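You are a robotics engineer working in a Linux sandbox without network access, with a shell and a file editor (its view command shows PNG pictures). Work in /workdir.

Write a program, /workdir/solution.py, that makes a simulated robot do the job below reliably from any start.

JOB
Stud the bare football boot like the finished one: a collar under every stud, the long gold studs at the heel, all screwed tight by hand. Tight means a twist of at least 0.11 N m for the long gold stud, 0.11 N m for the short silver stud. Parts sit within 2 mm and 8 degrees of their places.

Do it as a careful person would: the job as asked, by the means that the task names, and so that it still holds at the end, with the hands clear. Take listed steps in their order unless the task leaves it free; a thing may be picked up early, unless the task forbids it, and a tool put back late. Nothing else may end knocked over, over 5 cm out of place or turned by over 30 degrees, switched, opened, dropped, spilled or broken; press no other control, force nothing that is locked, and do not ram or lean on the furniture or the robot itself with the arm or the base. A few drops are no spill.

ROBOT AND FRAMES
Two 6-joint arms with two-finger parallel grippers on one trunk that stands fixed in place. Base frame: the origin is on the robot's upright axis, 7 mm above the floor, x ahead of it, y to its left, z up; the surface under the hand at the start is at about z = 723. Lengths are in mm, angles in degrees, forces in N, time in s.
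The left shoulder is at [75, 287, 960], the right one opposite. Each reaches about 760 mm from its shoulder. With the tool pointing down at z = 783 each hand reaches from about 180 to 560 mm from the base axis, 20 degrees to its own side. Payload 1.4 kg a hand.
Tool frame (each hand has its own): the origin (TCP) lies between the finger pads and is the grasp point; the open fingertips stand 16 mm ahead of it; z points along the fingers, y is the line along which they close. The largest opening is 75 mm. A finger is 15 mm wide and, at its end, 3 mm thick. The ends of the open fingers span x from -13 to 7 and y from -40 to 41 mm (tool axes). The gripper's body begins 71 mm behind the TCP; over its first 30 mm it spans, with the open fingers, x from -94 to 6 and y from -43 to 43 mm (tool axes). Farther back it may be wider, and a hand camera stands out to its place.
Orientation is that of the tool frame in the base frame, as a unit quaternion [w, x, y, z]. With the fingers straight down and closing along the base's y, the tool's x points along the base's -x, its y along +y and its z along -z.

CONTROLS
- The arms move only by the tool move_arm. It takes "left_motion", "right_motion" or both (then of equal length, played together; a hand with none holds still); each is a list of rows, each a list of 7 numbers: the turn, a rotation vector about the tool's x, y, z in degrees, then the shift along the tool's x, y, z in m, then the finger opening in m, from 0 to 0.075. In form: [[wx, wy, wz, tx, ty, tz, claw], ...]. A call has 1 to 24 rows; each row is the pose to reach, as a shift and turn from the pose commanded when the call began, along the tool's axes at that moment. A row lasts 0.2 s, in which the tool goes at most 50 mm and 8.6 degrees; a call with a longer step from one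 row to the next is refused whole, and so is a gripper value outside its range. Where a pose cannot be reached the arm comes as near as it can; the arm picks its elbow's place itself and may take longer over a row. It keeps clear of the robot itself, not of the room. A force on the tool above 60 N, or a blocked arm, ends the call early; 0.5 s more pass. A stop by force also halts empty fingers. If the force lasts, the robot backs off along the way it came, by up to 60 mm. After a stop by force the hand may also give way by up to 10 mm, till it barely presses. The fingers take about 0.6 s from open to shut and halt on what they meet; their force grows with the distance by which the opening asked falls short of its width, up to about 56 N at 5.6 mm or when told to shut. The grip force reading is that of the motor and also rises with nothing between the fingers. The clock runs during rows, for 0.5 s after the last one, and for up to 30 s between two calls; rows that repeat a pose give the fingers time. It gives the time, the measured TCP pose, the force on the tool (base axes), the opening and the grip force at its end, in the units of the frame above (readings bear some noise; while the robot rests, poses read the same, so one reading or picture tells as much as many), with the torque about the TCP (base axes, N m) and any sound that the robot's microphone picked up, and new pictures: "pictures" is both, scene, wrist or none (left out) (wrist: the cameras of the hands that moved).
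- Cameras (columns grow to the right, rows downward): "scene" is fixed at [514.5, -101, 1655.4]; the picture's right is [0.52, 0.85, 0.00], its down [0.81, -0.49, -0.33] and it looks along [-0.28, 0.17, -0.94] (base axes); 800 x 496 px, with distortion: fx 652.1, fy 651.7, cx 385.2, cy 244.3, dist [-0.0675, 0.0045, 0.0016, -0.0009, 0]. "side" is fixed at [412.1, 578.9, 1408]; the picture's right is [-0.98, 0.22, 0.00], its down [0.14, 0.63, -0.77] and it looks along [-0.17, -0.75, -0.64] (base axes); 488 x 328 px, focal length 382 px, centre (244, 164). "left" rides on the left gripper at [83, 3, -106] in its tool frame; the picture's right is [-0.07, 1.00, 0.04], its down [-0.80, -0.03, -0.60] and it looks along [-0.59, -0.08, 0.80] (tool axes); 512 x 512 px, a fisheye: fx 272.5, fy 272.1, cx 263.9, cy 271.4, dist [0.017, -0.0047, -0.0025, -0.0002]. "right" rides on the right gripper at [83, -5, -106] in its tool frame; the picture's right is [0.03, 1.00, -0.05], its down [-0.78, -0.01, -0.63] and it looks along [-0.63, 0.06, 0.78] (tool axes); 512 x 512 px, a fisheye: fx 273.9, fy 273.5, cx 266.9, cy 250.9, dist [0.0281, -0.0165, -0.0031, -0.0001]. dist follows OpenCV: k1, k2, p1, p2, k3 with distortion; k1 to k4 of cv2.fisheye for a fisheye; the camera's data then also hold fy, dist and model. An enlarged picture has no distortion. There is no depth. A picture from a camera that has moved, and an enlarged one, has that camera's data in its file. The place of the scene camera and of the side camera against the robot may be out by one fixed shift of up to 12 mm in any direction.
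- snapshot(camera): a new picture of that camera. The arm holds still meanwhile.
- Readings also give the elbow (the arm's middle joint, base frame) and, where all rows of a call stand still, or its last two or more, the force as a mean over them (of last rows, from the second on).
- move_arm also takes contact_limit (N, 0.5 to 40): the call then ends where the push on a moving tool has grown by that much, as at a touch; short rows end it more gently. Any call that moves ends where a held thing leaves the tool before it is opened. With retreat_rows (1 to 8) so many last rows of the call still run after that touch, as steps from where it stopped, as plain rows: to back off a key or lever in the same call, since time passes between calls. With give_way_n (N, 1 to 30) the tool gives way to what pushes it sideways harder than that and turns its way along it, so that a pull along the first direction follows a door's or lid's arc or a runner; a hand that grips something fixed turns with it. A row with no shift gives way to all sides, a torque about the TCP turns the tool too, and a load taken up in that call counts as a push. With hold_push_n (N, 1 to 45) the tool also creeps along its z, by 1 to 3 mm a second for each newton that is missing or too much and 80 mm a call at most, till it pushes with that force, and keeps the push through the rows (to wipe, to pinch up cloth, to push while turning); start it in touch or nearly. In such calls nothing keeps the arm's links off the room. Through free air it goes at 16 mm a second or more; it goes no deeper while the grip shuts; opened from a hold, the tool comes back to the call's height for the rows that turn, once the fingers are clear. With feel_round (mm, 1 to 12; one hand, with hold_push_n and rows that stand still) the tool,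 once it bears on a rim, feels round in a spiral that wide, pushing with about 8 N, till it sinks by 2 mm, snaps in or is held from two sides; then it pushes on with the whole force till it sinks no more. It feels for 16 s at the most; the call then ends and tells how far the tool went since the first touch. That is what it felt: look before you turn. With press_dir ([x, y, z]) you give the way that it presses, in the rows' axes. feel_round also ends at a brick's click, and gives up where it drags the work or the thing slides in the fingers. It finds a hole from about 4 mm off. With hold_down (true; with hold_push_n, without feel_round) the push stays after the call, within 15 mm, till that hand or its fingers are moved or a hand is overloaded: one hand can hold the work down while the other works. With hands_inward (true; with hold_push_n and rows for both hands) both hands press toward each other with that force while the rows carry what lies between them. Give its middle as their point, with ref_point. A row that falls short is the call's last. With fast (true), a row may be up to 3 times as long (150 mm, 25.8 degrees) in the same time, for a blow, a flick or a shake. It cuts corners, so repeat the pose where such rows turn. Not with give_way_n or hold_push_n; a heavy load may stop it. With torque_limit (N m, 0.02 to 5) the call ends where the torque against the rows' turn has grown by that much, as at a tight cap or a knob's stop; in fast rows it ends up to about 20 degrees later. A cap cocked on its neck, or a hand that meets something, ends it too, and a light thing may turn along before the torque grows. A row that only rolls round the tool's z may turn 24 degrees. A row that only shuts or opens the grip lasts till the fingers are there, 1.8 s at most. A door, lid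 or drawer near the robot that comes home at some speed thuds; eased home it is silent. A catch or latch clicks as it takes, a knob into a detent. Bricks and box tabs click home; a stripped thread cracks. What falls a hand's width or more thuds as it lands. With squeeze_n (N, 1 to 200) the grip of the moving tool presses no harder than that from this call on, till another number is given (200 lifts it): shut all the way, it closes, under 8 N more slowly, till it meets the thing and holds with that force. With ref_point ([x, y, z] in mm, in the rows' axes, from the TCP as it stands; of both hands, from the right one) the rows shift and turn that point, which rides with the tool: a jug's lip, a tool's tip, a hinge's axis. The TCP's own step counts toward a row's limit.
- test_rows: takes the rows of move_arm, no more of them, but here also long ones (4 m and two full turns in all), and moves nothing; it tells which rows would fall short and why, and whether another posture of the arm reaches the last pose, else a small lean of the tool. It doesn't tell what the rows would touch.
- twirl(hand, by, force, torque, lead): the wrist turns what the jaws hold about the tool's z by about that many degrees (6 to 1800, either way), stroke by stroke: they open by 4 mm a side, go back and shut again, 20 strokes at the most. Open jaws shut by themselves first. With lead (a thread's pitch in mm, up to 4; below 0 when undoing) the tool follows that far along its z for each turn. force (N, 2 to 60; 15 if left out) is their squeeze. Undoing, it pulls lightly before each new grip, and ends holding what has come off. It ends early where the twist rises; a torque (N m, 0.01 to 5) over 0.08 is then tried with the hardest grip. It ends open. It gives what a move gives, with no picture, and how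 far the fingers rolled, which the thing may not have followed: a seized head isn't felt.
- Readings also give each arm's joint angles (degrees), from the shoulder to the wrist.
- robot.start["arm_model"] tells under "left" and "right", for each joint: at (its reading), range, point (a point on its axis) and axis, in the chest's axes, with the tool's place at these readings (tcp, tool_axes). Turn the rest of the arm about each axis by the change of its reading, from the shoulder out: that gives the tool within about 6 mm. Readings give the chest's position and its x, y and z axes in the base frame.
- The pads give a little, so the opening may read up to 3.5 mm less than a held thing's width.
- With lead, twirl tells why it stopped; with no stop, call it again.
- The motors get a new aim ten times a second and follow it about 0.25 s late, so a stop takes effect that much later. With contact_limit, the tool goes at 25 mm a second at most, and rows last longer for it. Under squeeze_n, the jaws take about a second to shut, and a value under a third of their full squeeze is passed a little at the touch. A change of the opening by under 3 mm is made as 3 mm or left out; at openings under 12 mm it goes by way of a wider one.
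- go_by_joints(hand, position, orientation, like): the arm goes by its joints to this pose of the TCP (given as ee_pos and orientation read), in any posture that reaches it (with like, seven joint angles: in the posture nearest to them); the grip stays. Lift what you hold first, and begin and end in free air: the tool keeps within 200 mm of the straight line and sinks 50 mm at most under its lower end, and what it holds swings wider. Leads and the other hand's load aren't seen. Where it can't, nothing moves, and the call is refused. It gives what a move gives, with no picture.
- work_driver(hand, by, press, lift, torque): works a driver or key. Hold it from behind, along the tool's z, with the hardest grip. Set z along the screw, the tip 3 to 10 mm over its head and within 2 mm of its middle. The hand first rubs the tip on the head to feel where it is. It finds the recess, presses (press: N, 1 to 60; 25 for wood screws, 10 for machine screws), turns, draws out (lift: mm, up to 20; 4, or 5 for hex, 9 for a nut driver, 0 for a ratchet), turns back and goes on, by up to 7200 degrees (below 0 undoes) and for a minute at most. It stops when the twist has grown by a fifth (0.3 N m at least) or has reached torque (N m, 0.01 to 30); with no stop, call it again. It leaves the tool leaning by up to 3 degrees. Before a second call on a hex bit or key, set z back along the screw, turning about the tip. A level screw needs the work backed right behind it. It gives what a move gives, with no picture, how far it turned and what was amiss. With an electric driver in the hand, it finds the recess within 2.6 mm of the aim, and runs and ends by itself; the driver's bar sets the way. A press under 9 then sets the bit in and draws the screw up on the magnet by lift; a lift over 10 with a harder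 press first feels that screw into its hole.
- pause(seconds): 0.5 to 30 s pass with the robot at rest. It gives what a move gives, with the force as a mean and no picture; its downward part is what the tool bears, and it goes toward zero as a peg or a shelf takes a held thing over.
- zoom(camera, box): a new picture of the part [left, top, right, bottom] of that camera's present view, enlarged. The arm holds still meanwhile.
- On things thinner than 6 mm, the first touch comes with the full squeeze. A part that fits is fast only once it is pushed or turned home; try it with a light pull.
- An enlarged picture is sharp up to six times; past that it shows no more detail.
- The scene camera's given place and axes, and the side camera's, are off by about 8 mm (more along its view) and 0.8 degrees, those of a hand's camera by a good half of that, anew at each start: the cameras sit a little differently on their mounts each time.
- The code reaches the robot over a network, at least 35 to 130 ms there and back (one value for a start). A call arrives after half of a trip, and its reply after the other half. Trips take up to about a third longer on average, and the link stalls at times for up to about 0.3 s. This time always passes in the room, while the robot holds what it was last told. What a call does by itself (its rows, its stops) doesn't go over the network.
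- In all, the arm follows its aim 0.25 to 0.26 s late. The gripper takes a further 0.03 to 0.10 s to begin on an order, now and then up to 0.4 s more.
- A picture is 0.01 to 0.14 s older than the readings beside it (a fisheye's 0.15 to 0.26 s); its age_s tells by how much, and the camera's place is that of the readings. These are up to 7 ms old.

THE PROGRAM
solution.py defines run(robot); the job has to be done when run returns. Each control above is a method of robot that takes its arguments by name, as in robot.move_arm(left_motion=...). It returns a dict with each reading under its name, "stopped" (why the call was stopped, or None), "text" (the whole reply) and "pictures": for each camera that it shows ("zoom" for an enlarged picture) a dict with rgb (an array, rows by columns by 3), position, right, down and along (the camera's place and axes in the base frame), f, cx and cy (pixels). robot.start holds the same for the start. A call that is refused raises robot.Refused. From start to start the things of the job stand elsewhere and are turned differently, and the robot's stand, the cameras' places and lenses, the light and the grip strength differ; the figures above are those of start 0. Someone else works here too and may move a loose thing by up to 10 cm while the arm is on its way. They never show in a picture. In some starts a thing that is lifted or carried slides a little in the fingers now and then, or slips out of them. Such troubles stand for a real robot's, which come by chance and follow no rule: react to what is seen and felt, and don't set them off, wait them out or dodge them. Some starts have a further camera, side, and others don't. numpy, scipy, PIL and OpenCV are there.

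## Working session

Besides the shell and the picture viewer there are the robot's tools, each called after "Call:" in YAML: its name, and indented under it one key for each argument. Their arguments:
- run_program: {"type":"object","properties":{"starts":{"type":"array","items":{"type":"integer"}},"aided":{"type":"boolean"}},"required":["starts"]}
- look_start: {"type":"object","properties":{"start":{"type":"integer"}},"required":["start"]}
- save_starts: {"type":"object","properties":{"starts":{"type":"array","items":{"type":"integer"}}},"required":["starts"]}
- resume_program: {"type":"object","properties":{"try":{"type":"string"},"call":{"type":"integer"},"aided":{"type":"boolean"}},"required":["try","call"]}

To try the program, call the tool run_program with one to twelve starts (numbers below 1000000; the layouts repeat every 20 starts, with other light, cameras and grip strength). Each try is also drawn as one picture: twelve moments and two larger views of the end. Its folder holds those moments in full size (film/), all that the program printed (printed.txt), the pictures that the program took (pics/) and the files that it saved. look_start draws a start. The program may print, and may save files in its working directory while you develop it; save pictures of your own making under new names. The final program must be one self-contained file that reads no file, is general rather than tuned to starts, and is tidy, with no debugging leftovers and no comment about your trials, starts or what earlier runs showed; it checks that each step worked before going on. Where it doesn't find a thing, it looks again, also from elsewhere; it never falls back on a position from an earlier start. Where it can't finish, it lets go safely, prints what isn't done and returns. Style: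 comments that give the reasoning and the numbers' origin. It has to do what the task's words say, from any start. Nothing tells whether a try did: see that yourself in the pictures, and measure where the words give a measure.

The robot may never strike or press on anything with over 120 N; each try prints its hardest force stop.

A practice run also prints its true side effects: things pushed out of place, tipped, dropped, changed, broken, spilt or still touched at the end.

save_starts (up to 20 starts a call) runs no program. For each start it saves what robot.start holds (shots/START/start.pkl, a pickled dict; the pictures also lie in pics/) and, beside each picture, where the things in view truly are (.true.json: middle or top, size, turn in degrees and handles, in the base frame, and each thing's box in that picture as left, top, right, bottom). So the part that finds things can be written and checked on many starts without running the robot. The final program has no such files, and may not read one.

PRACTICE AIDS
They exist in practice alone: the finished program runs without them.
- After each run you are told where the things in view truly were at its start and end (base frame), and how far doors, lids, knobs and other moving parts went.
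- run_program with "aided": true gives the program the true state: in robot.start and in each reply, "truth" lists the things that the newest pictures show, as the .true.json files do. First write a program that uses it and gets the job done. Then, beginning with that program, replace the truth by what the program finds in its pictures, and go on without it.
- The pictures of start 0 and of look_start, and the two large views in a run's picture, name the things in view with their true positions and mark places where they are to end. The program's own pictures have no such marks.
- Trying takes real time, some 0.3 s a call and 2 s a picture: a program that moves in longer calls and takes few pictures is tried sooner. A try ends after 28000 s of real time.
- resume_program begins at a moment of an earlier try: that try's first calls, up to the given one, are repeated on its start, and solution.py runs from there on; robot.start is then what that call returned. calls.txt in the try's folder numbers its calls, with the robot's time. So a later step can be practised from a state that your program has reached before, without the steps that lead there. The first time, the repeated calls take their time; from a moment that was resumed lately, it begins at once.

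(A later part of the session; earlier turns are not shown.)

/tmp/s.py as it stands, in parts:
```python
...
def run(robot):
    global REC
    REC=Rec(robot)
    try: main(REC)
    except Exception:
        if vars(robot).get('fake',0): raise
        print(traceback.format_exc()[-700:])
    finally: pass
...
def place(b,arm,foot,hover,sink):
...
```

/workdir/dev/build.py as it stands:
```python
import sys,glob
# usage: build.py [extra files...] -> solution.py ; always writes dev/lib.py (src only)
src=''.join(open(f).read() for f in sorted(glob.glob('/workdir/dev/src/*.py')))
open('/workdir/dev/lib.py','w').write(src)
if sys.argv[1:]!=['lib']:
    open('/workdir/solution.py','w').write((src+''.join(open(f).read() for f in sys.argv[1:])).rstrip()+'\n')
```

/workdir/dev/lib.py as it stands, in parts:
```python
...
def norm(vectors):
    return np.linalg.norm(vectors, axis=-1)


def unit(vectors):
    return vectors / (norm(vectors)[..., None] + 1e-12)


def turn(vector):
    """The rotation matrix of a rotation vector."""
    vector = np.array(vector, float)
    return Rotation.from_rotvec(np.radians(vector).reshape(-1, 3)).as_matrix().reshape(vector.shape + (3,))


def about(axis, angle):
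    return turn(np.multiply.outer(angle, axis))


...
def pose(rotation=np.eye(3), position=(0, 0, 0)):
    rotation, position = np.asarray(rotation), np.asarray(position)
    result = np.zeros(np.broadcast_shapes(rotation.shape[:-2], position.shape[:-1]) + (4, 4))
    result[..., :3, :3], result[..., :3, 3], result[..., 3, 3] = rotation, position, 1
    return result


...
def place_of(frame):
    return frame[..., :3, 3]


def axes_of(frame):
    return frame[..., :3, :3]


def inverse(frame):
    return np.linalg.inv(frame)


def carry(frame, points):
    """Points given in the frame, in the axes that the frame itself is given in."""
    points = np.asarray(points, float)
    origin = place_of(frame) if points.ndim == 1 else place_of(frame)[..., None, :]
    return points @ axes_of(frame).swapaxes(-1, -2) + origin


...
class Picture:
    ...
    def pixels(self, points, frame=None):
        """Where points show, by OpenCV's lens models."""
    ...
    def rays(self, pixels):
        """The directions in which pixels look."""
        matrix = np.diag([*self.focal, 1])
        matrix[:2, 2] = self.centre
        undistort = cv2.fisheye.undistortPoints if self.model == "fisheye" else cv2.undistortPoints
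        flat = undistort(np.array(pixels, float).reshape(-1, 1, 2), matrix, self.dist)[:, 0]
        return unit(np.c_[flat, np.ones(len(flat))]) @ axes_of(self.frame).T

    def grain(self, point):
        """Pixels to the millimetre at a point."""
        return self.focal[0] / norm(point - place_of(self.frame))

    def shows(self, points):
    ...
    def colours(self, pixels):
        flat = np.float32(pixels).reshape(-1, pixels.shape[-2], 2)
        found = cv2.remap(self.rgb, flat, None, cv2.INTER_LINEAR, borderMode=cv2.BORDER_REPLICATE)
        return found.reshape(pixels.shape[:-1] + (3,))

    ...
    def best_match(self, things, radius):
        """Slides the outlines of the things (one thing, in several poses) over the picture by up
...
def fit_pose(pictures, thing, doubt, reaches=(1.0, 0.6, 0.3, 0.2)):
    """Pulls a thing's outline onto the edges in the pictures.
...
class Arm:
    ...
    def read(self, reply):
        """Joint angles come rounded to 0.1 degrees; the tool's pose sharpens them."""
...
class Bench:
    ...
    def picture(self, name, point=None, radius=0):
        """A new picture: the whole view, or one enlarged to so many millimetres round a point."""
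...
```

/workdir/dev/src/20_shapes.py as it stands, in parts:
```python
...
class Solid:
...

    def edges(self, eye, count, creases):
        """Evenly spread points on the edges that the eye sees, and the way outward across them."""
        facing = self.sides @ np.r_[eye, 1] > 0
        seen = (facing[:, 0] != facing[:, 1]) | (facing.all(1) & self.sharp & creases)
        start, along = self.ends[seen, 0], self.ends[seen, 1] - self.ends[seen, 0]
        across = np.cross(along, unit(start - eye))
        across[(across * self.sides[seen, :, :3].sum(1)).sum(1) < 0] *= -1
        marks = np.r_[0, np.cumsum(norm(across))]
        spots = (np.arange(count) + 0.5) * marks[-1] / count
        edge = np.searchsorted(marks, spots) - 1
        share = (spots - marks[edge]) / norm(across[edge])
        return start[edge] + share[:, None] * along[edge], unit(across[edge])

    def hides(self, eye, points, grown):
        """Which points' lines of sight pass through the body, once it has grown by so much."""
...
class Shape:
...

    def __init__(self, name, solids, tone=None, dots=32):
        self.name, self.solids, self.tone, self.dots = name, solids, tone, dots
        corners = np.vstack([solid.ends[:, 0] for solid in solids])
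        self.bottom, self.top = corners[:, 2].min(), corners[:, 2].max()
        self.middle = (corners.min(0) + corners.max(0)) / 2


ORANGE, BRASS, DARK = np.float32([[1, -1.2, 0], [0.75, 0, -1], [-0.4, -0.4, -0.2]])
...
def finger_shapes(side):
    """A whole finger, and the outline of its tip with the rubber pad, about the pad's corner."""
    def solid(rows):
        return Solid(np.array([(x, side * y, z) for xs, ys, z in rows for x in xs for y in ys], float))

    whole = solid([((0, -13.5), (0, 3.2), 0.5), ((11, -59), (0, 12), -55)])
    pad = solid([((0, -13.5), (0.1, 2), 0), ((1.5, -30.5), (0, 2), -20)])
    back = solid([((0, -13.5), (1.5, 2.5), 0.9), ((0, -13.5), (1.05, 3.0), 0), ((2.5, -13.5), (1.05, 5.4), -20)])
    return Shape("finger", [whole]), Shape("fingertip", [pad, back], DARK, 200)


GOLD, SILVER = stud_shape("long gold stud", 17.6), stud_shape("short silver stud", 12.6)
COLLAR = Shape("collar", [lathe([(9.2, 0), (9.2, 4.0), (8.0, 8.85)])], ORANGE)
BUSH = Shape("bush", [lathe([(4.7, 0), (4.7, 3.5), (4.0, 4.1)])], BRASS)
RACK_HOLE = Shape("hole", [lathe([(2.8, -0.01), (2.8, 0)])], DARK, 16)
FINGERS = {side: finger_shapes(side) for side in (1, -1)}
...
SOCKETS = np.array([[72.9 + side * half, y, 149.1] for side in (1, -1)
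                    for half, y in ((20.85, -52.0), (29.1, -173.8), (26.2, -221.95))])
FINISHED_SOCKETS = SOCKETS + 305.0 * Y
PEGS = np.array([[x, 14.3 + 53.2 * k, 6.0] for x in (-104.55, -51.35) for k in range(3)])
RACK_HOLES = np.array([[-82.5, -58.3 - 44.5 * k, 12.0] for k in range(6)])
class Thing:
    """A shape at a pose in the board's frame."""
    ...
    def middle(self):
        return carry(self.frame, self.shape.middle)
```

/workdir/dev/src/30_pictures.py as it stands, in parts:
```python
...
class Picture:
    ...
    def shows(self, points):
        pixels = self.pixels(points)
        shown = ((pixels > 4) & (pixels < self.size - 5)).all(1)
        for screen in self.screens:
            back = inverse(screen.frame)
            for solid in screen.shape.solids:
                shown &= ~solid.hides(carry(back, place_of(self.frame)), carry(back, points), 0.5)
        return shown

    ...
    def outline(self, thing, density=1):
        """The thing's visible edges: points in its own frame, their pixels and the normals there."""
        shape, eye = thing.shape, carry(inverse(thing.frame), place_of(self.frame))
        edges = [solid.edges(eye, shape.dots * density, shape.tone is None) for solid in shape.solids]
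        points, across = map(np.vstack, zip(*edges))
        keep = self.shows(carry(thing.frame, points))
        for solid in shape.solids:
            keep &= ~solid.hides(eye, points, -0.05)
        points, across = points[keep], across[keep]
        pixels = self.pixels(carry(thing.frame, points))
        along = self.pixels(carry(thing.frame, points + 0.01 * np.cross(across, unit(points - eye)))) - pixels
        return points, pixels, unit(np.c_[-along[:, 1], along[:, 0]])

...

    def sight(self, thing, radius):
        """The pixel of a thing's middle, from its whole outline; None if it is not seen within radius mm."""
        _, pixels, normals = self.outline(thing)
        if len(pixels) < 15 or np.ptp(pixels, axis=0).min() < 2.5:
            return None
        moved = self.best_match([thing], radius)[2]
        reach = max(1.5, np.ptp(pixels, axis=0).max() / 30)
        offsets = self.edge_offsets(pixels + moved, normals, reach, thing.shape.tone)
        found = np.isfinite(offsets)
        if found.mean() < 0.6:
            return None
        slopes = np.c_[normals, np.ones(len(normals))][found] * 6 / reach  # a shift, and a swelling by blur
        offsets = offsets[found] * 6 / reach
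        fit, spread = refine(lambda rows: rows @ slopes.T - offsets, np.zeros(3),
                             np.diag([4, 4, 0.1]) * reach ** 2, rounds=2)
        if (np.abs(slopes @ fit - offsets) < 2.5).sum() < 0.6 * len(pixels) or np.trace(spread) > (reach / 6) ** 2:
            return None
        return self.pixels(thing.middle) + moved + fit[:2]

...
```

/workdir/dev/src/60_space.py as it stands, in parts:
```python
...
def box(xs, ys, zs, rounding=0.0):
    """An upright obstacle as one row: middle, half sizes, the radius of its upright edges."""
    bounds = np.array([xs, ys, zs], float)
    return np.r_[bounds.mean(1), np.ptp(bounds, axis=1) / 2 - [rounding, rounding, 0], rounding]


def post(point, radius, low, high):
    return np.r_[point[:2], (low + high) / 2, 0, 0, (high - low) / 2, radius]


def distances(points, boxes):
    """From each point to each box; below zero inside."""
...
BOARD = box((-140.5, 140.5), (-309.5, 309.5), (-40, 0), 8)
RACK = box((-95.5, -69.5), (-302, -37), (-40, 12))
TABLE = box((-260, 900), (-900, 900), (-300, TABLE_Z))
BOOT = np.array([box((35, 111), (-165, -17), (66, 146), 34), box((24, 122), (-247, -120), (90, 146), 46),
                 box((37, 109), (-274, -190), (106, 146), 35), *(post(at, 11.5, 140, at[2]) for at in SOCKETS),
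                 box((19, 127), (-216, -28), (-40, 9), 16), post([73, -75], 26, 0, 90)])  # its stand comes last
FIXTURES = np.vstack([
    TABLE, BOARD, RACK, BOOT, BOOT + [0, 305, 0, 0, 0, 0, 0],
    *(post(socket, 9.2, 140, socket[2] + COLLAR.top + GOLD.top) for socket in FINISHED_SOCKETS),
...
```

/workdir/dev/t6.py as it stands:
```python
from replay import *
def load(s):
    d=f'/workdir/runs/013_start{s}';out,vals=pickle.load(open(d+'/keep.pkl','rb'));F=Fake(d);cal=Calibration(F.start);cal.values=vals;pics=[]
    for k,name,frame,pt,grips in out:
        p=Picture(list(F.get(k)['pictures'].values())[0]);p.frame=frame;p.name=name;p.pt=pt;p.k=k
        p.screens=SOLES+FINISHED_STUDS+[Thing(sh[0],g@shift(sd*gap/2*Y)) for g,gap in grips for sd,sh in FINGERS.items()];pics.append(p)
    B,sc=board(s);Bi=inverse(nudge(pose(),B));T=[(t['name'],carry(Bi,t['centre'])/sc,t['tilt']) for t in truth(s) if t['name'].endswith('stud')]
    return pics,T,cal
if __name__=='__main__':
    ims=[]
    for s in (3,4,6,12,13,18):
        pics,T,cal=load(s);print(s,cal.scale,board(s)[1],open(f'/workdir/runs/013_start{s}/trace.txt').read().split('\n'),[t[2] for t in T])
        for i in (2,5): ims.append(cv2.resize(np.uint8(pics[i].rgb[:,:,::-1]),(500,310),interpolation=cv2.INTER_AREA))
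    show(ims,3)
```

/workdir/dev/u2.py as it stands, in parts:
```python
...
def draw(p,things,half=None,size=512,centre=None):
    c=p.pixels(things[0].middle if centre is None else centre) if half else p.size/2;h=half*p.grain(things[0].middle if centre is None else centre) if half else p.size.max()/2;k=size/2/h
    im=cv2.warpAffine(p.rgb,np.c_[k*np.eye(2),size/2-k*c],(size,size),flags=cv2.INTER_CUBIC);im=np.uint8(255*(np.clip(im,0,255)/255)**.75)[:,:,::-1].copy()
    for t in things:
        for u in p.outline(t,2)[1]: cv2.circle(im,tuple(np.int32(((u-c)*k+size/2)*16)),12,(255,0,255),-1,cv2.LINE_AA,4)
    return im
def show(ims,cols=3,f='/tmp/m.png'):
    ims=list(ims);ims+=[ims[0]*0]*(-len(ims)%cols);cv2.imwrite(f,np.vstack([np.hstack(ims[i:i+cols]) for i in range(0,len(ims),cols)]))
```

View /tmp/m.png

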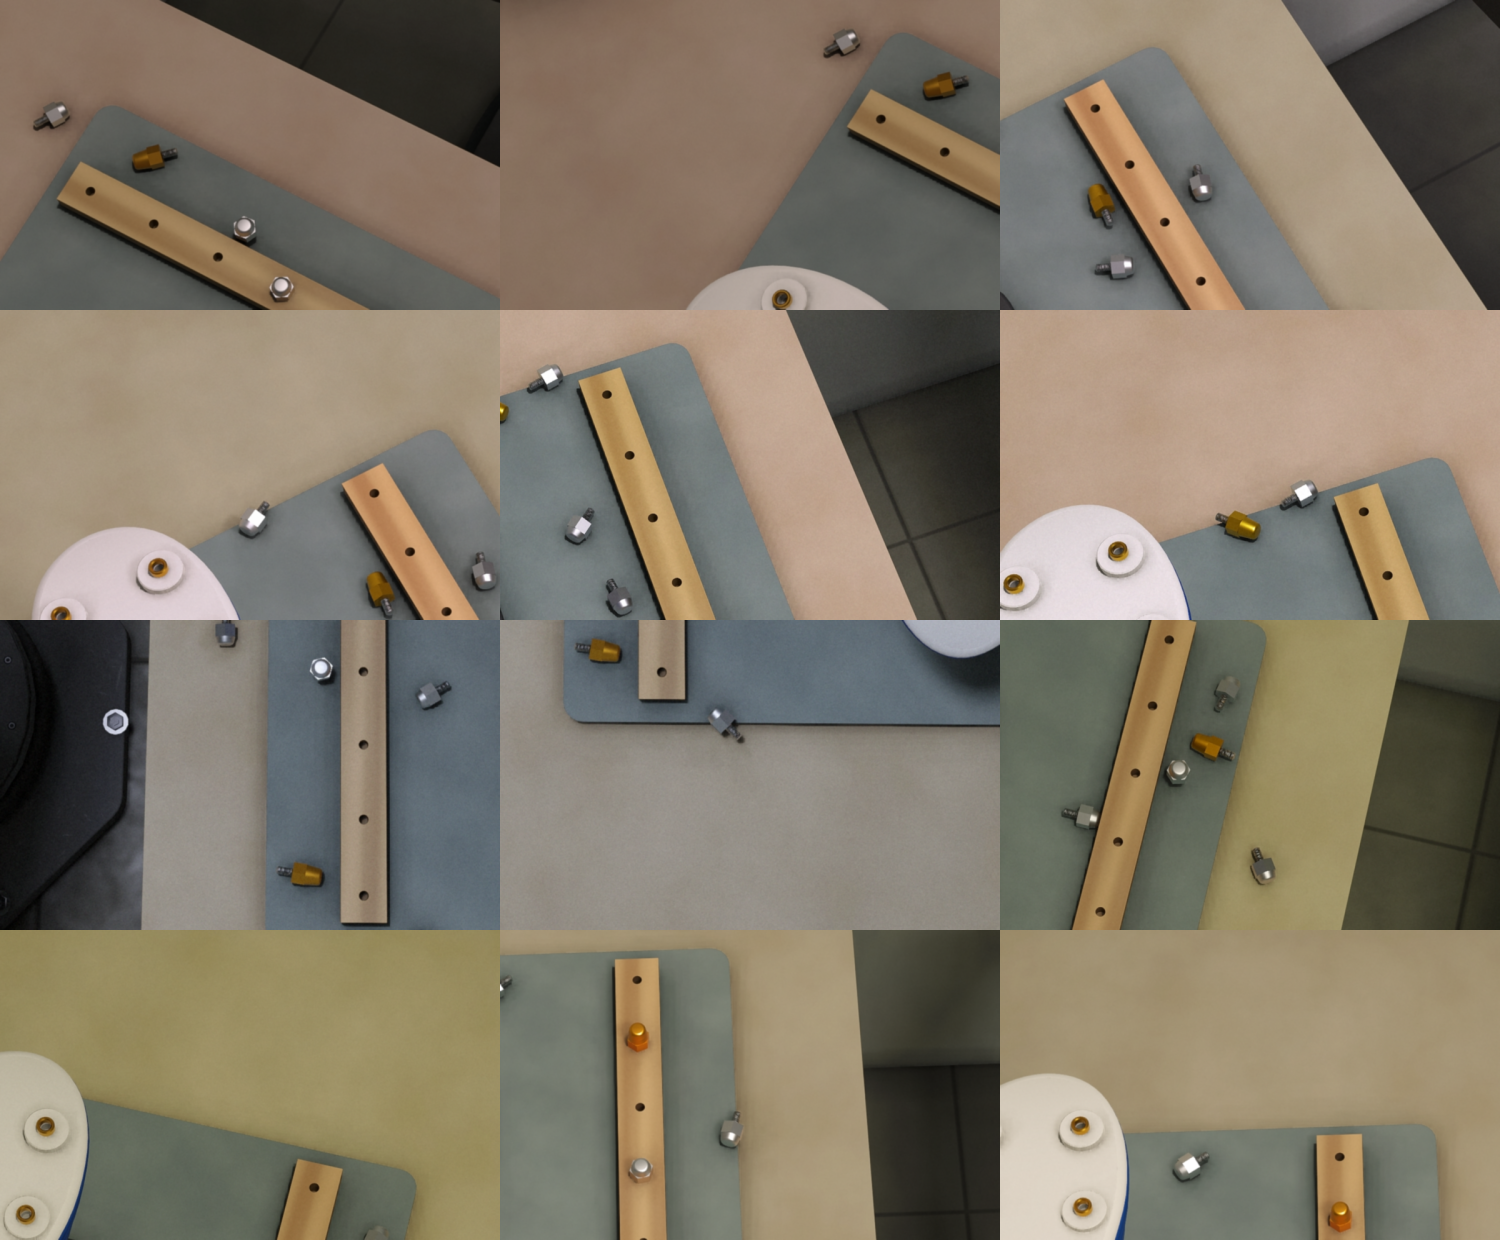

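```bash
cd /workdir && python3 - <<'E'
s=open('dev/src/20_shapes.py').read()
s=s.replace('''        corners = np.vstack([solid.ends[:, 0] for solid in solids])
        self.bottom, self.top = corners[:, 2].min(), corners[:, 2].max()
        self.middle = (corners.min(0) + corners.max(0)) / 2
''','''        self.corners = np.unique(np.vstack([solid.ends.reshape(-1, 3) for solid in solids]), axis=0)
        self.bottom, self.top = self.corners[:, 2].min(), self.corners[:, 2].max()
        self.middle = (self.corners.min(0) + self.corners.max(0)) / 2
''')
s=s.replace('''        return carry(self.frame, self.shape.middle)
''','''        return carry(self.frame, self.shape.middle)

    @property
    def axis(self):
        return self.frame[:3, 2]

    @property
    def waist(self):
        """The middle of what the fingers hold: of a stud's hexagon, or of a collar."""
        return carry(self.frame, 4.0 * Z)

    @property
    def corners(self):
        """Its outermost points. A stud bears on things 30 degrees round from the flats that show."""
        return carry(self.frame @ pose(about(Z, 30)), self.shape.corners)
''')
open('dev/src/20_shapes.py','w').write(s)
s=open('dev/src/60_space.py').read()
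s=s.replace('''box((37, 109), (-274, -190), (106, 146), 35), *(post(at, 11.5, 140, at[2]) for at in SOCKETS),
                 box((19, 127), (-216, -28), (-40, 9), 16), post([73, -75], 26, 0, 90)])  # its stand comes last
FIXTURES = np.vstack([
    TABLE, BOARD, RACK, BOOT, BOOT + [0, 305, 0, 0, 0, 0, 0],''','''box((37, 109), (-274, -190), (106, 146), 35), *(post(at, 11.5, 140, at[2]) for at in SOCKETS)])
STAND = np.array([box((19, 127), (-216, -28), (-40, 9), 16), post([73, -75], 26, 0, 90)])
TO_FINISHED = np.r_[0, 305.0, np.zeros(5)]
FIXTURES = np.vstack([
    TABLE, BOARD, RACK, BOOT, STAND, BOOT + TO_FINISHED, STAND + TO_FINISHED,''')
open('dev/src/60_space.py','w').write(s)
E
cat > dev/src/65_parts.py <<'E'
# ---------------------------------------------------------------------------------------------
# Recognising loose parts
# ---------------------------------------------------------------------------------------------

# What a part can lie on, from the top down.
FLOORS = np.vstack([BOOT[:3], BOOT[:3] + TO_FINISHED, RACK, STAND[0], STAND[0] + TO_FINISHED, BOARD, TABLE])


def floor_hit(eye, ray, height):
    """Where a line of sight first comes so low over a floor."""
    hits = eye + np.outer(FLOORS[:, 2] + FLOORS[:, 5] + height - eye[2], ray / min(ray[2], -1e-3))
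    real = (distances(hits, FLOORS).diagonal() < height + 0.2) & ((hits - eye) @ ray > 0)
    return hits[np.r_[real[:-1], True].argmax()]


def resting(shape, rotation, eye, ray):
    """The part so turned, with its waist on a line of sight, and standing on the floor there."""
    part = Thing(shape, pose(rotation))
    waist = floor_hit(eye, ray, part.waist[2] - part.corners[:, 2].min())
    return Thing(shape, pose(rotation, waist - part.waist))


def tint(picture, part):
    """The kind of part that has the colour seen at that place. Gold that mirrors wood is nearly
    orange, but has a third as much blue."""
    inside = carry(part.frame, part.shape.corners[part.shape.corners[:, 2] >= 0] * 0.6 + 1.6 * Z)
    red, green, blue = np.median(picture.colours(picture.pixels(inside)), axis=0) + 4
    if red < 1.9 * blue:
        return [SILVER]
    return [GOLD] if red < 1.6 * green else [GOLD, COLLAR]


def recognise(picture, shape, pixel, radius):
    """The best fit of a part resting in any way within radius mm of a pixel, and the share of its
    outline that was found."""
    eye, ray = place_of(picture.frame), picture.rays(pixel)[0]
    spins = [0] if shape is COLLAR else [0, 12, 24, 36, 48]
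    groups = [[resting(shape, about(Z, yaw) @ about(Y, lean), eye, ray) for yaw in yaws]
              for lean, yaws in ((90, range(0, 360, 9)), (0, spins), (180, spins))]
    hole = RACK_HOLES[norm(np.cross(RACK_HOLES + 6 * Z - eye, ray)).argmin()]
    best = (groups[0][0], 0.0)
    for guesses in groups:
        score, guess, moved = picture.best_match(guesses, radius)
        guess = resting(shape, axes_of(guess.frame), eye, picture.rays(picture.pixels(guess.waist) + moved)[0])
        upright = np.abs(Z @ axes_of(guess.frame))
        part, share = fit_pose([picture], guess, np.r_[1.5 - 1.4 * upright, 1 + 5 * upright])
        if share * score > best[1] and shape in tint(picture, part):
            best = (part, share * score, share, score)
    return best


def corner_spots(picture, grain):
    """The pixels round which edges run in all directions, the strongest first: not the straight
    edges of the board and the rack, but any small thing."""
    down, right = np.gradient(cv2.GaussianBlur(np.sqrt(picture.rgb), (0, 0), 0.5 * grain) * grain, axis=(0, 1))
    xx, xy, yy = (cv2.GaussianBlur((a * b).sum(2), (0, 0), 4.5 * grain)
                  for a, b in ((right, right), (right, down), (down, down)))
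    weakest = (xx + yy) / 2 - np.hypot((xx - yy) / 2, xy)
    rows, columns = np.nonzero((weakest == cv2.dilate(weakest, np.ones((int(12 * grain),) * 2))) & (weakest > 0.02))
    order=np.argsort(-weakest[rows, columns])
    return np.c_[columns, rows][order], weakest[rows, columns][order]


E
python3 dev/build.py lib; cat > /tmp/a.py <<'E'
from t6 import *
ims=[];t0=time.time();R=[]
for s in (3,4,6,12,13,18):
    pics,T,cal=load(s)
    for p in pics:
        if p.pt is None: continue
        eye=place_of(p.frame);sp,st=corner_spots(p,p.grain(p.pt));got=set()
        for px,w in zip(sp,st):
            ray=p.rays(px)[0];h=floor_hit(eye,ray,6)
            if not(-215<h[0]<200 and -500<h[1]<400) or norm(np.cross(np.vstack([PEGS,SOCKETS,FINISHED_SOCKETS])+4*Z-eye,ray)).min()<14: continue
            b=max((recognise(p,sh,px,9) for sh in (GOLD,SILVER,COLLAR)),key=lambda b:b[1])
            d=[norm(np.cross(t[1]-eye,ray)) for t in T];k=np.argmin(d);true=d[k]<13;got|={k} if true else set()
            R.append((s,p.k,p.name,true,w,*(b[1:]+(0,0))[:3],b[0].shape.name==T[k][0],norm(b[0].middle-T[k][1]),draw(p,[b[0]],22,200)))
        for k,t in enumerate(T):
            u=p.pixels(t[1])
            if k not in got and (u>40).all() and (u<p.size-40).all() and p.shows(t[1][None])[0]: print('missed',s,p.k,p.name,t)
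print(time.time()-t0,len(R));pickle.dump(R,open('/tmp/R.pkl','wb'))
E
dev/py /tmp/a.py; cat > /tmp/b.py <<'E'
from u2 import *
R=pickle.load(open('/tmp/R.pkl','rb'));ims=[]
for cam in ('scene','right'):
    good=[r for r in R if r[2]==cam and r[3] and r[8] and r[9]<3.5];bad=[r for r in R if r[2]==cam and r[3] and not(r[8] and r[9]<3.5)];no=[r for r in R if r[2]==cam and not r[3]]
    for n,L in (('good',good),('bad',bad),('none',no)):
        print(cam,n,len(L),*np.percentile([r[4:8] for r in L],[0,10,50,90,100],axis=0).T)
    for L in (sorted(good,key=lambda r:r[5])[:7],sorted(bad,key=lambda r:-r[5])[:7],sorted(no,key=lambda r:-r[5])[:7]):
        for r in L: cv2.putText(r[-1],'%d/%d %.2f %.2f %.0f'%(r[0],r[1],r[6],r[7],r[9]),(2,14),0,.45,(0,255,255),1);ims.append(r[-1])
        ims+=[ims[0]*0]*(-len(ims)%7)
show(ims,7)
E
dev/py /tmp/b.py
```

```text
Still running in the background as job /tmp/bash_jobs.1000/5b4ef7128714 (pid 3418).
```

```bash
kill -- -$(cat /tmp/bash_jobs.1000/5b4ef7128714/pid); cd /workdir; nproc; cat dev/py; cat > /tmp/c.py <<'E'
from t6 import *
A={}
for s in (3,4,6,12,13,18):
    pics,T,cal=load(s)
    for p in pics:
        if p.pt is None: continue
        eye=place_of(p.frame);sp,st=corner_spots(p,p.grain(p.pt));best={}
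        for px,w in zip(sp,st):
            ray=p.rays(px)[0];h=floor_hit(eye,ray,6)
            if not(-215<h[0]<200 and -500<h[1]<400) or norm(np.cross(np.vstack([PEGS,SOCKETS,FINISHED_SOCKETS])+4*Z-eye,ray)).min()<14: continue
            d=[norm(np.cross(t[1]-eye,ray)) for t in T];k=np.argmin(d)
            if d[k]<13: best.setdefault(k,(w,d[k]))
            else: A.setdefault((p.name,0),[]).append((w,0))
        A.setdefault((p.name,1),[]).extend(best.values())
for k,v in A.items(): print(k,len(v),*np.percentile(v,[0,5,25,50,75,95,100],axis=0).T)
import cProfile,pstats
p=pics[2];px=p.pixels(T[1][1]);cProfile.run('print(recognise(p,GOLD,px,9))','/tmp/prof');pstats.Stats('/tmp/prof').sort_stats('cumtime').print_stats(12)
E
timeout 200 dev/py /tmp/c.py | cut -c1-140
```

```text
2
#!/bin/bash
OMP_NUM_THREADS=1 OPENBLAS_NUM_THREADS=1 PYTHONPATH=/workdir/dev:/workdir:$PYTHONPATH exec python3 "$@"
('scene', 0) 384 [0.02 0.03 0.07 0.33 2.78 4.36 4.76] [0. 0. 0. 0. 0. 0. 0.]
('scene', 1) 123 [0.07 0.87 1.65 2.21 2.86 4.38 4.56] [ 0.58  1.16  2.89  5.21  7.74 11.85 12.97]
('right', 0) 607 [0.02 0.02 0.03 0.09 0.65 2.67 6.49] [0. 0. 0. 0. 0. 0. 0.]
('right', 1) 89 [0.05 0.36 0.74 1.36 1.93 3.3  3.97] [ 0.64  1.77  3.73  5.01  7.81 10.92 12.11]
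(<lib.Thing object at 0x7f80bc0d9df0>, np.float64(0.3956452440571141), np.float64(0.8432432432432433), 0.4691946804523468)
Mon Jan  4 23:12:35 2027    /tmp/prof

         153985 function calls in 0.253 seconds

   Ordered by: cumulative time
   List reduced from 183 to 12 due to restriction <12>

   ncalls  tottime  percall  cumtime  percall filename:lineno(function)
        1    0.000    0.000    0.253    0.253 {built-in method builtins.exec}
        1    0.000    0.000    0.253    0.253 <string>:1(<module>)
        1    0.000    0.000    0.253    0.253 /workdir/dev/lib.py:1037(recognise)
       62    0.002    0.000    0.198    0.003 /workdir/dev/lib.py:288(outline)
        3    0.006    0.002    0.168    0.056 /workdir/dev/lib.py:313(best_match)
       62    0.004    0.000    0.133    0.002 /workdir/dev/lib.py:274(shows)
     1674    0.068    0.000    0.115    0.000 /workdir/dev/lib.py:138(hides)
        3    0.001    0.000    0.077    0.026 /workdir/dev/lib.py:380(fit_pose)
     5633    0.049    0.000    0.049    0.000 {method 'reduce' of 'numpy.ufunc' objects}
      186    0.010    0.000    0.032    0.000 /workdir/dev/lib.py:125(edges)
     1002    0.001    0.000    0.023    0.000 /workdir/dev/lib.py:15(norm)
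```

```bash
cd /workdir && python3 - <<'E'
s=open('dev/src/30_pictures.py').read()
old=s[s.index("        for screen in self.screens:"):s.index("        return shown")]
s=s.replace(old,'''        eye = place_of(self.frame)
        rays = unit(points - eye)
        for screen in self.screens:
            way = screen.middle - eye
            if way @ way - (rays @ way).max() ** 2 < screen.shape.radius ** 2:
                back = inverse(screen.frame)
                for solid in screen.shape.solids:
                    shown &= ~solid.hides(carry(back, eye), carry(back, points), 0.5)
''')
open('dev/src/30_pictures.py','w').write(s)
s=open('dev/src/20_shapes.py').read()
s=s.replace('''        self.middle = (self.corners.min(0) + self.corners.max(0)) / 2
''','''        self.middle = (self.corners.min(0) + self.corners.max(0)) / 2
        self.radius = norm(self.corners - self.middle).max()
''')
open('dev/src/20_shapes.py','w').write(s)
s=open('dev/src/65_parts.py').read()
s=s.replace("(weakest > 0.02)","(weakest > 0.25)").replace("int(12 * grain)","int(22 * grain)")
open('dev/src/65_parts.py','w').write(s)
s=open('/tmp/a.py').read()
s=s.replace("for s in (3,4,6,12,13,18):","def one(s):\n    R=[]").replace("px,9)","px,12)").replace("d[k]<13","d[k]<15").replace("print(time.time()-t0,len(R))","    return R\nfrom multiprocessing import Pool\nR=sum(Pool(2).map(one,(3,4,6,12,13,18)),[])\nprint(time.time()-t0,len(R))")
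open('/tmp/a.py','w').write(s)
E
cat > /tmp/b.py <<'E'
from u2 import *
R=pickle.load(open('/tmp/R.pkl','rb'));ims=[]
for cam in ('scene','right'):
    good=[r for r in R if r[2]==cam and r[3] and r[8] and r[9]<3.5];bad=[r for r in R if r[2]==cam and r[3] and not(r[8] and r[9]<3.5)];no=[r for r in R if r[2]==cam and not r[3]]
    for n,L in (('good',good),('bad',bad),('none',no)):
        if L: print(cam,n,len(L),*np.percentile([r[4:8] for r in L],[0,10,50,90,100],axis=0).T)
    for L in (sorted(good,key=lambda r:r[5])[:7],sorted(bad,key=lambda r:-r[5])[:7],sorted(no,key=lambda r:-r[5])[:7]):
        for r in L: cv2.putText(r[-1],'%d/%d %.2f %.2f %.0f'%(r[0],r[1],r[6],r[7],r[9]),(2,14),0,.45,(0,255,255),1);ims.append(r[-1])
        ims+=[ims[0]*0]*(-len(ims)%7)
show(ims,7)
E
python3 dev/build.py lib; timeout 500 dev/py /tmp/a.py && dev/py /tmp/b.py
```

```text
missed 13 57 right ('short silver stud', array([-123.63, -257.33,    6.27]), 90)
87.14206457138062 616
scene good 110 [0.54 1.15 2.08 3.58 4.56] [0.18 0.26 0.34 0.42 0.55] [0.51 0.69 0.83 0.9  0.94] [0.29 0.34 0.42 0.48 0.58]
scene bad 30 [0.37 0.97 2.54 3.58 3.9 ] [0.18 0.2  0.27 0.38 0.52] [0.53 0.58 0.73 0.85 1.  ] [0.32 0.33 0.39 0.45 0.62]
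scene none 167 [0.27 0.6  3.05 4.42 4.76] [0.   0.11 0.16 0.21 0.49] [0.   0.39 0.48 0.57 1.  ] [0.   0.26 0.33 0.38 0.57]
right good 65 [0.25 0.43 1.36 2.74 3.97] [0.15 0.21 0.28 0.39 0.49] [0.5  0.63 0.75 0.88 1.  ] [0.29 0.32 0.38 0.47 0.52]
right bad 56 [0.28 0.39 0.95 2.06 3.31] [0.   0.14 0.21 0.32 0.51] [0.   0.49 0.63 0.76 0.89] [0.   0.28 0.33 0.42 0.57]
right none 188 [0.26 0.39 1.33 3.05 6.49] [0.   0.07 0.15 0.26 0.49] [0.   0.3  0.5  0.71 1.  ] [0.   0.22 0.28 0.38 0.54]
```

View /tmp/m.png

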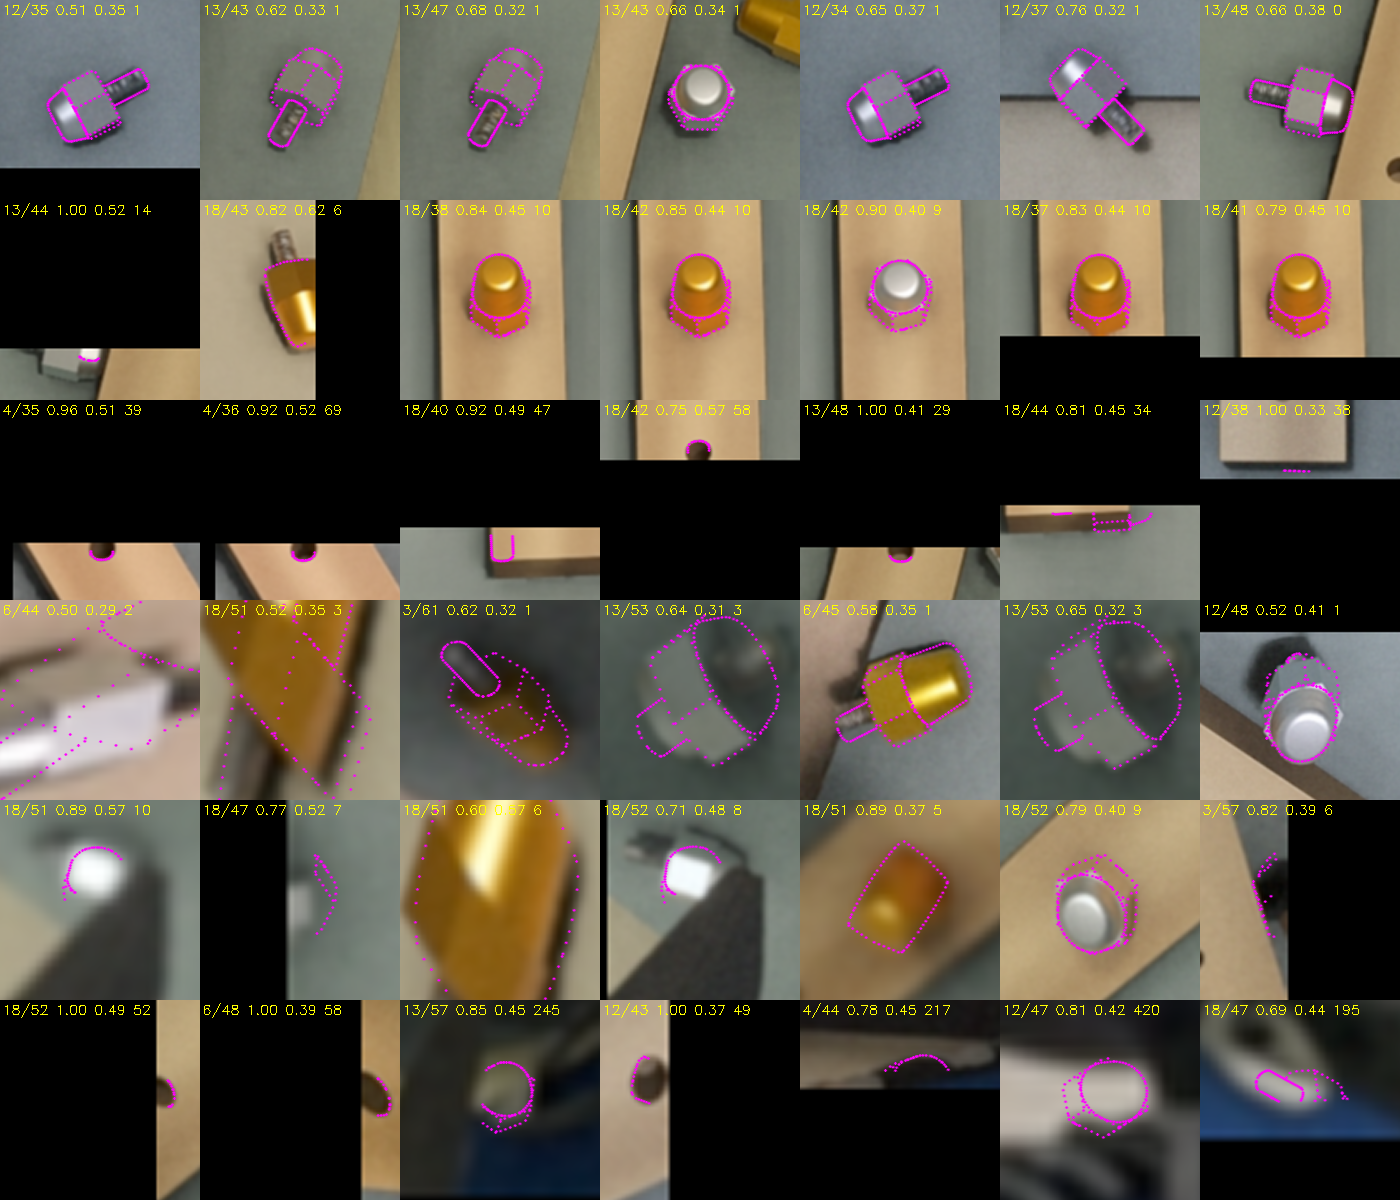

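```bash
cd /workdir && python3 - <<'E'
s=open('dev/src/30_pictures.py').read()
s=s.replace('''    def sight(self, thing, radius):''','''    def evidence(self, thing):
        """The share of the thing's outline along which the picture has an edge of the same direction."""
        _, pixels, normals = self.outline(thing, 3)
        if len(pixels) < thing.shape.dots * len(thing.shape.solids):
            return 0.0
        step = max(1.0, 0.25 * self.grain(thing.middle))
        across, along = step * normals, step * normals @ [[0, 1], [-1, 0]]

        def change(at, way):
            return norm(self.colours(at + way) - self.colours(at - way))

        beside = (change(pixels + 2.5 * across, across) + change(pixels - 2.5 * across, across)) / 2
        return np.mean(change(pixels, across) > 2.5 + np.maximum(2 * change(pixels, along), 1.2 * beside))

    def sight(self, thing, radius):''')
open('dev/src/30_pictures.py','w').write(s)
s=open('dev/src/65_parts.py').read()
s=s.replace('''    return Thing(shape, pose(rotation, waist - part.waist))
''','''    if shape is not COLLAR and part.axis[2] > 0.9:
        sunk = floor_hit(eye, ray, part.waist[2])
        if norm(RACK_HOLES + part.waist - sunk).min() < 3:
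            waist = sunk
    return Thing(shape, pose(rotation, waist - part.waist))
''')
s=s.replace("    hole = RACK_HOLES[norm(np.cross(RACK_HOLES + 6 * Z - eye, ray)).argmin()]\n","")
s=s.replace('''        if share * score > best[1] and shape in tint(picture, part):
            best = (part, share * score, share, score)''','''        share = picture.evidence(part) * (picture.shows(part.corners).mean() > 0.8)
        if share > best[1] and shape in tint(picture, part):
            best = (part, share, share, score)''')
open('dev/src/65_parts.py','w').write(s)
s=open('/tmp/a.py').read()
s=s.replace("if not(-215","if norm((h-p.pt)[:2])>95 or ray@p.frame[:3,2]<.9 or not(-215").replace("and (u>40)","and norm((t[1]-p.pt)[:2])<85 and (u>40)")
open('/tmp/a.py','w').write(s)
E
python3 dev/build.py lib; timeout 500 dev/py /tmp/a.py | tail -3 && dev/py /tmp/b.py
```

```text
missed 18 51 right ('short silver stud', array([ -81.45, -146.96,   14.37]), 0)
missed 18 51 right ('short silver stud', array([-137.55, -179.06,    6.16]), 90)
31.68431830406189 188
scene good 60 [0.54 1.19 2.28 3.57 4.56] [0.34 0.45 0.6  0.72 0.81] [0.34 0.45 0.6  0.72 0.81] [0.32 0.35 0.4  0.49 0.53]
scene bad 11 [0.62 1.49 1.77 3.5  3.67] [0.34 0.37 0.45 0.47 0.48] [0.34 0.37 0.45 0.47 0.48] [0.33 0.33 0.37 0.38 0.4 ]
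scene none 109 [0.27 0.9  3.16 4.41 4.75] [0.   0.26 0.34 0.49 0.53] [0.   0.26 0.34 0.49 0.53] [0.   0.25 0.31 0.37 0.39]
right good 3 [1.14 1.19 1.36 1.55 1.6 ] [0.62 0.64 0.7  0.7  0.7 ] [0.62 0.64 0.7  0.7  0.7 ] [0.36 0.36 0.39 0.45 0.47]
right bad 1 [1.1 1.1 1.1 1.1 1.1] [0.53 0.53 0.53 0.53 0.53] [0.53 0.53 0.53 0.53 0.53] [0.4 0.4 0.4 0.4 0.4]
right none 4 [0.26 0.28 0.45 0.99 1.17] [0.25 0.25 0.27 0.3  0.31] [0.25 0.25 0.27 0.3  0.31] [0.19 0.21 0.28 0.29 0.29]
```

View /tmp/m.png

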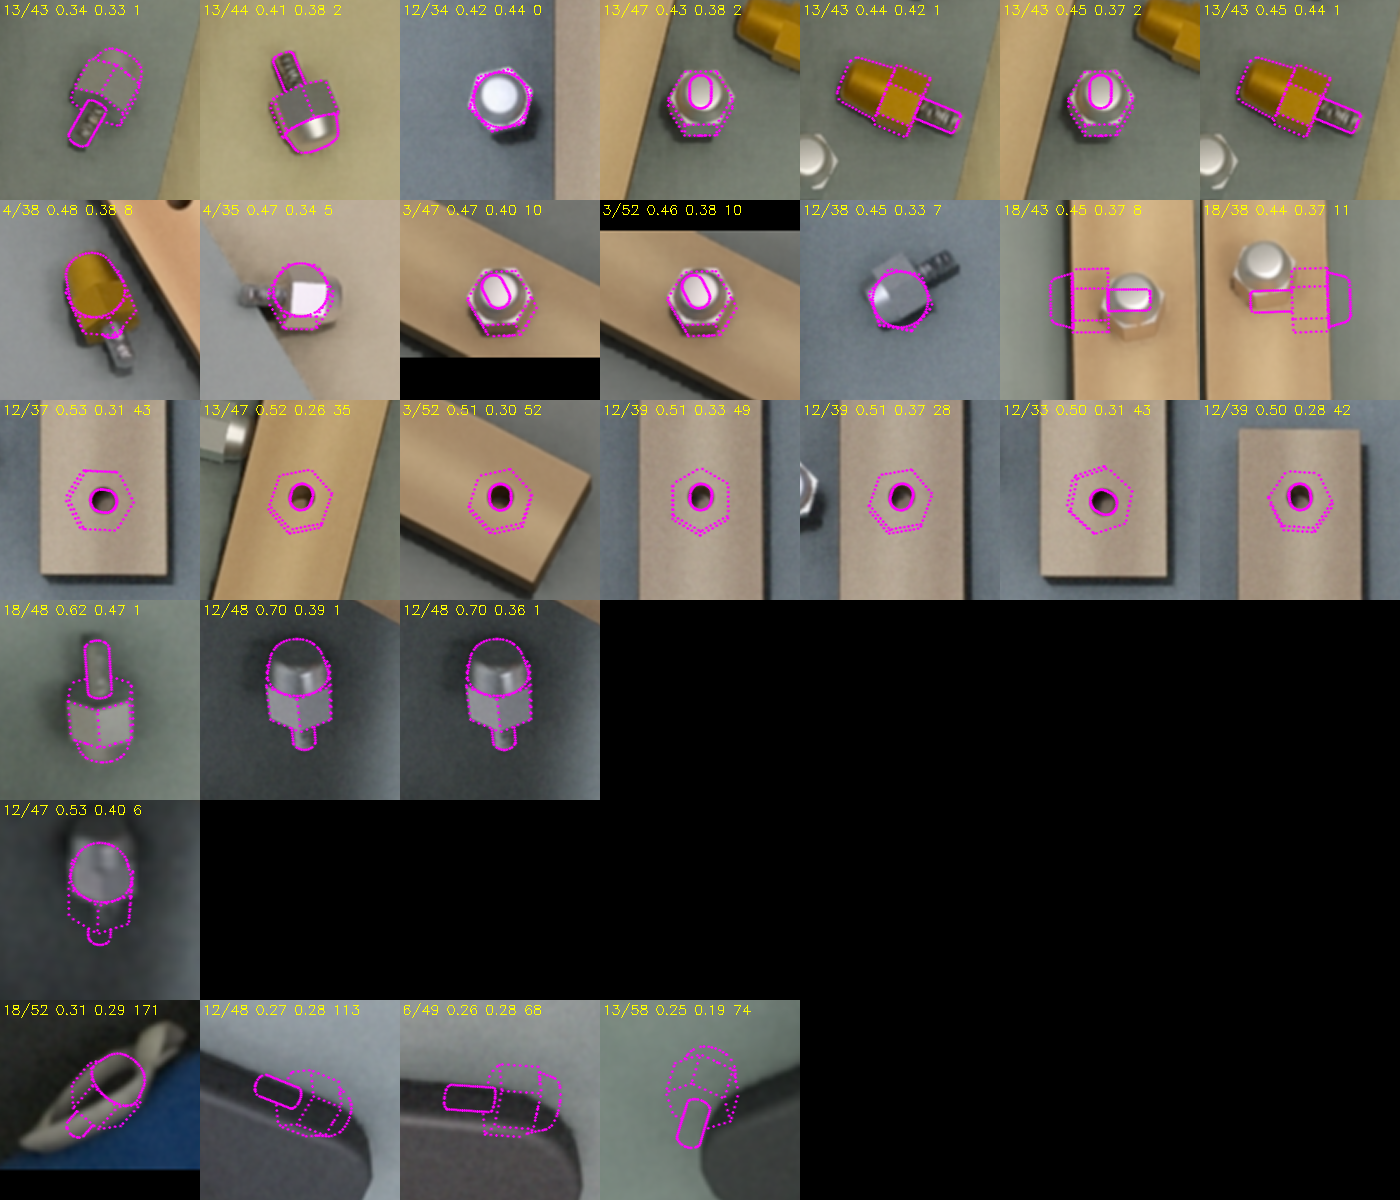

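```bash
cd /workdir && python3 - <<'E'
s=open('dev/src/20_shapes.py').read()
s=s.replace("def edges(self, eye, count, creases):","def edges(self, eye, spacing, creases):")
s=s.replace("spots = (np.arange(count) + 0.5) * marks[-1] / count","spots = np.arange(spacing / 2, marks[-1], spacing)")
s=s.replace("tone=None, dots=32):","tone=None, spacing=1.5):").replace("self.tone, self.dots = name, solids, tone, dots","self.tone, self.spacing = name, solids, tone, spacing")
s=s.replace("DARK, 200)","DARK, 0.3)").replace("(4.0, 4.1)])], BRASS)","(4.0, 4.1)])], BRASS, 0.8)").replace("DARK, 16)","DARK, 0.7)")
open('dev/src/20_shapes.py','w').write(s)
s=open('dev/src/30_pictures.py').read()
s=s.replace("shape.dots * density","shape.spacing / density")
s=s.replace('''        """The share of the thing's outline along which the picture has an edge of the same direction."""
        _, pixels, normals = self.outline(thing, 3)
        if len(pixels) < thing.shape.dots * len(thing.shape.solids):
''','''        """For how many mm of the thing's outline the picture has an edge of the same direction,
        beyond the third that chance gives in a busy place."""
        _, pixels, normals = self.outline(thing, 3)
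        if not len(pixels):
''')
s=s.replace('''        return np.mean(change(pixels, across) > 2.5 + np.maximum(2 * change(pixels, along), 1.2 * beside))
''','''        found = change(pixels, across) > 2.5 + np.maximum(2 * change(pixels, along), beside)
        return (found - 0.3).sum() * thing.shape.spacing / 3
''')
open('dev/src/30_pictures.py','w').write(s)
E
python3 dev/build.py lib; sed -i 's/ray@p.frame\[:3,2\]<.9/ray@p.frame[:3,2]<.75/' /tmp/a.py; timeout 500 dev/py /tmp/a.py | grep -v right | tail -3 && dev/py /tmp/b.py
```

```text
44.10610818862915 284
scene good 64 [0.54 1.21 2.25 3.55 4.56] [11.55 21.49 41.03 54.61 62.2 ] [11.55 21.49 41.03 54.61 62.2 ] [0.33 0.36 0.41 0.48 0.5 ]
scene bad 7 [0.62 1.22 1.96 3.57 3.67] [ 2.7   4.41 17.35 24.54 26.1 ] [ 2.7   4.41 17.35 24.54 26.1 ] [0.3  0.33 0.35 0.38 0.39]
scene none 109 [0.27 0.9  3.16 4.41 4.75] [ 0.    0.    1.6   9.71 14.15] [ 0.    0.    1.6   9.71 14.15] [0.   0.   0.29 0.35 0.4 ]
right good 32 [0.38 0.85 1.37 3.3  3.97] [ 3.7  19.93 34.18 51.2  70.4 ] [ 3.7  19.93 34.18 51.2  70.4 ] [0.26 0.33 0.39 0.46 0.48]
right bad 12 [0.49 0.61 1.35 1.95 2.36] [ 0.    2.43  8.57 20.84 25.55] [ 0.    2.43  8.57 20.84 25.55] [0.   0.27 0.3  0.38 0.4 ]
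right none 60 [0.26 0.45 1.53 3.03 4.74] [ 0.    0.    0.    8.98 23.  ] [ 0.    0.    0.    8.98 23.  ] [0.   0.   0.   0.32 0.39]
```

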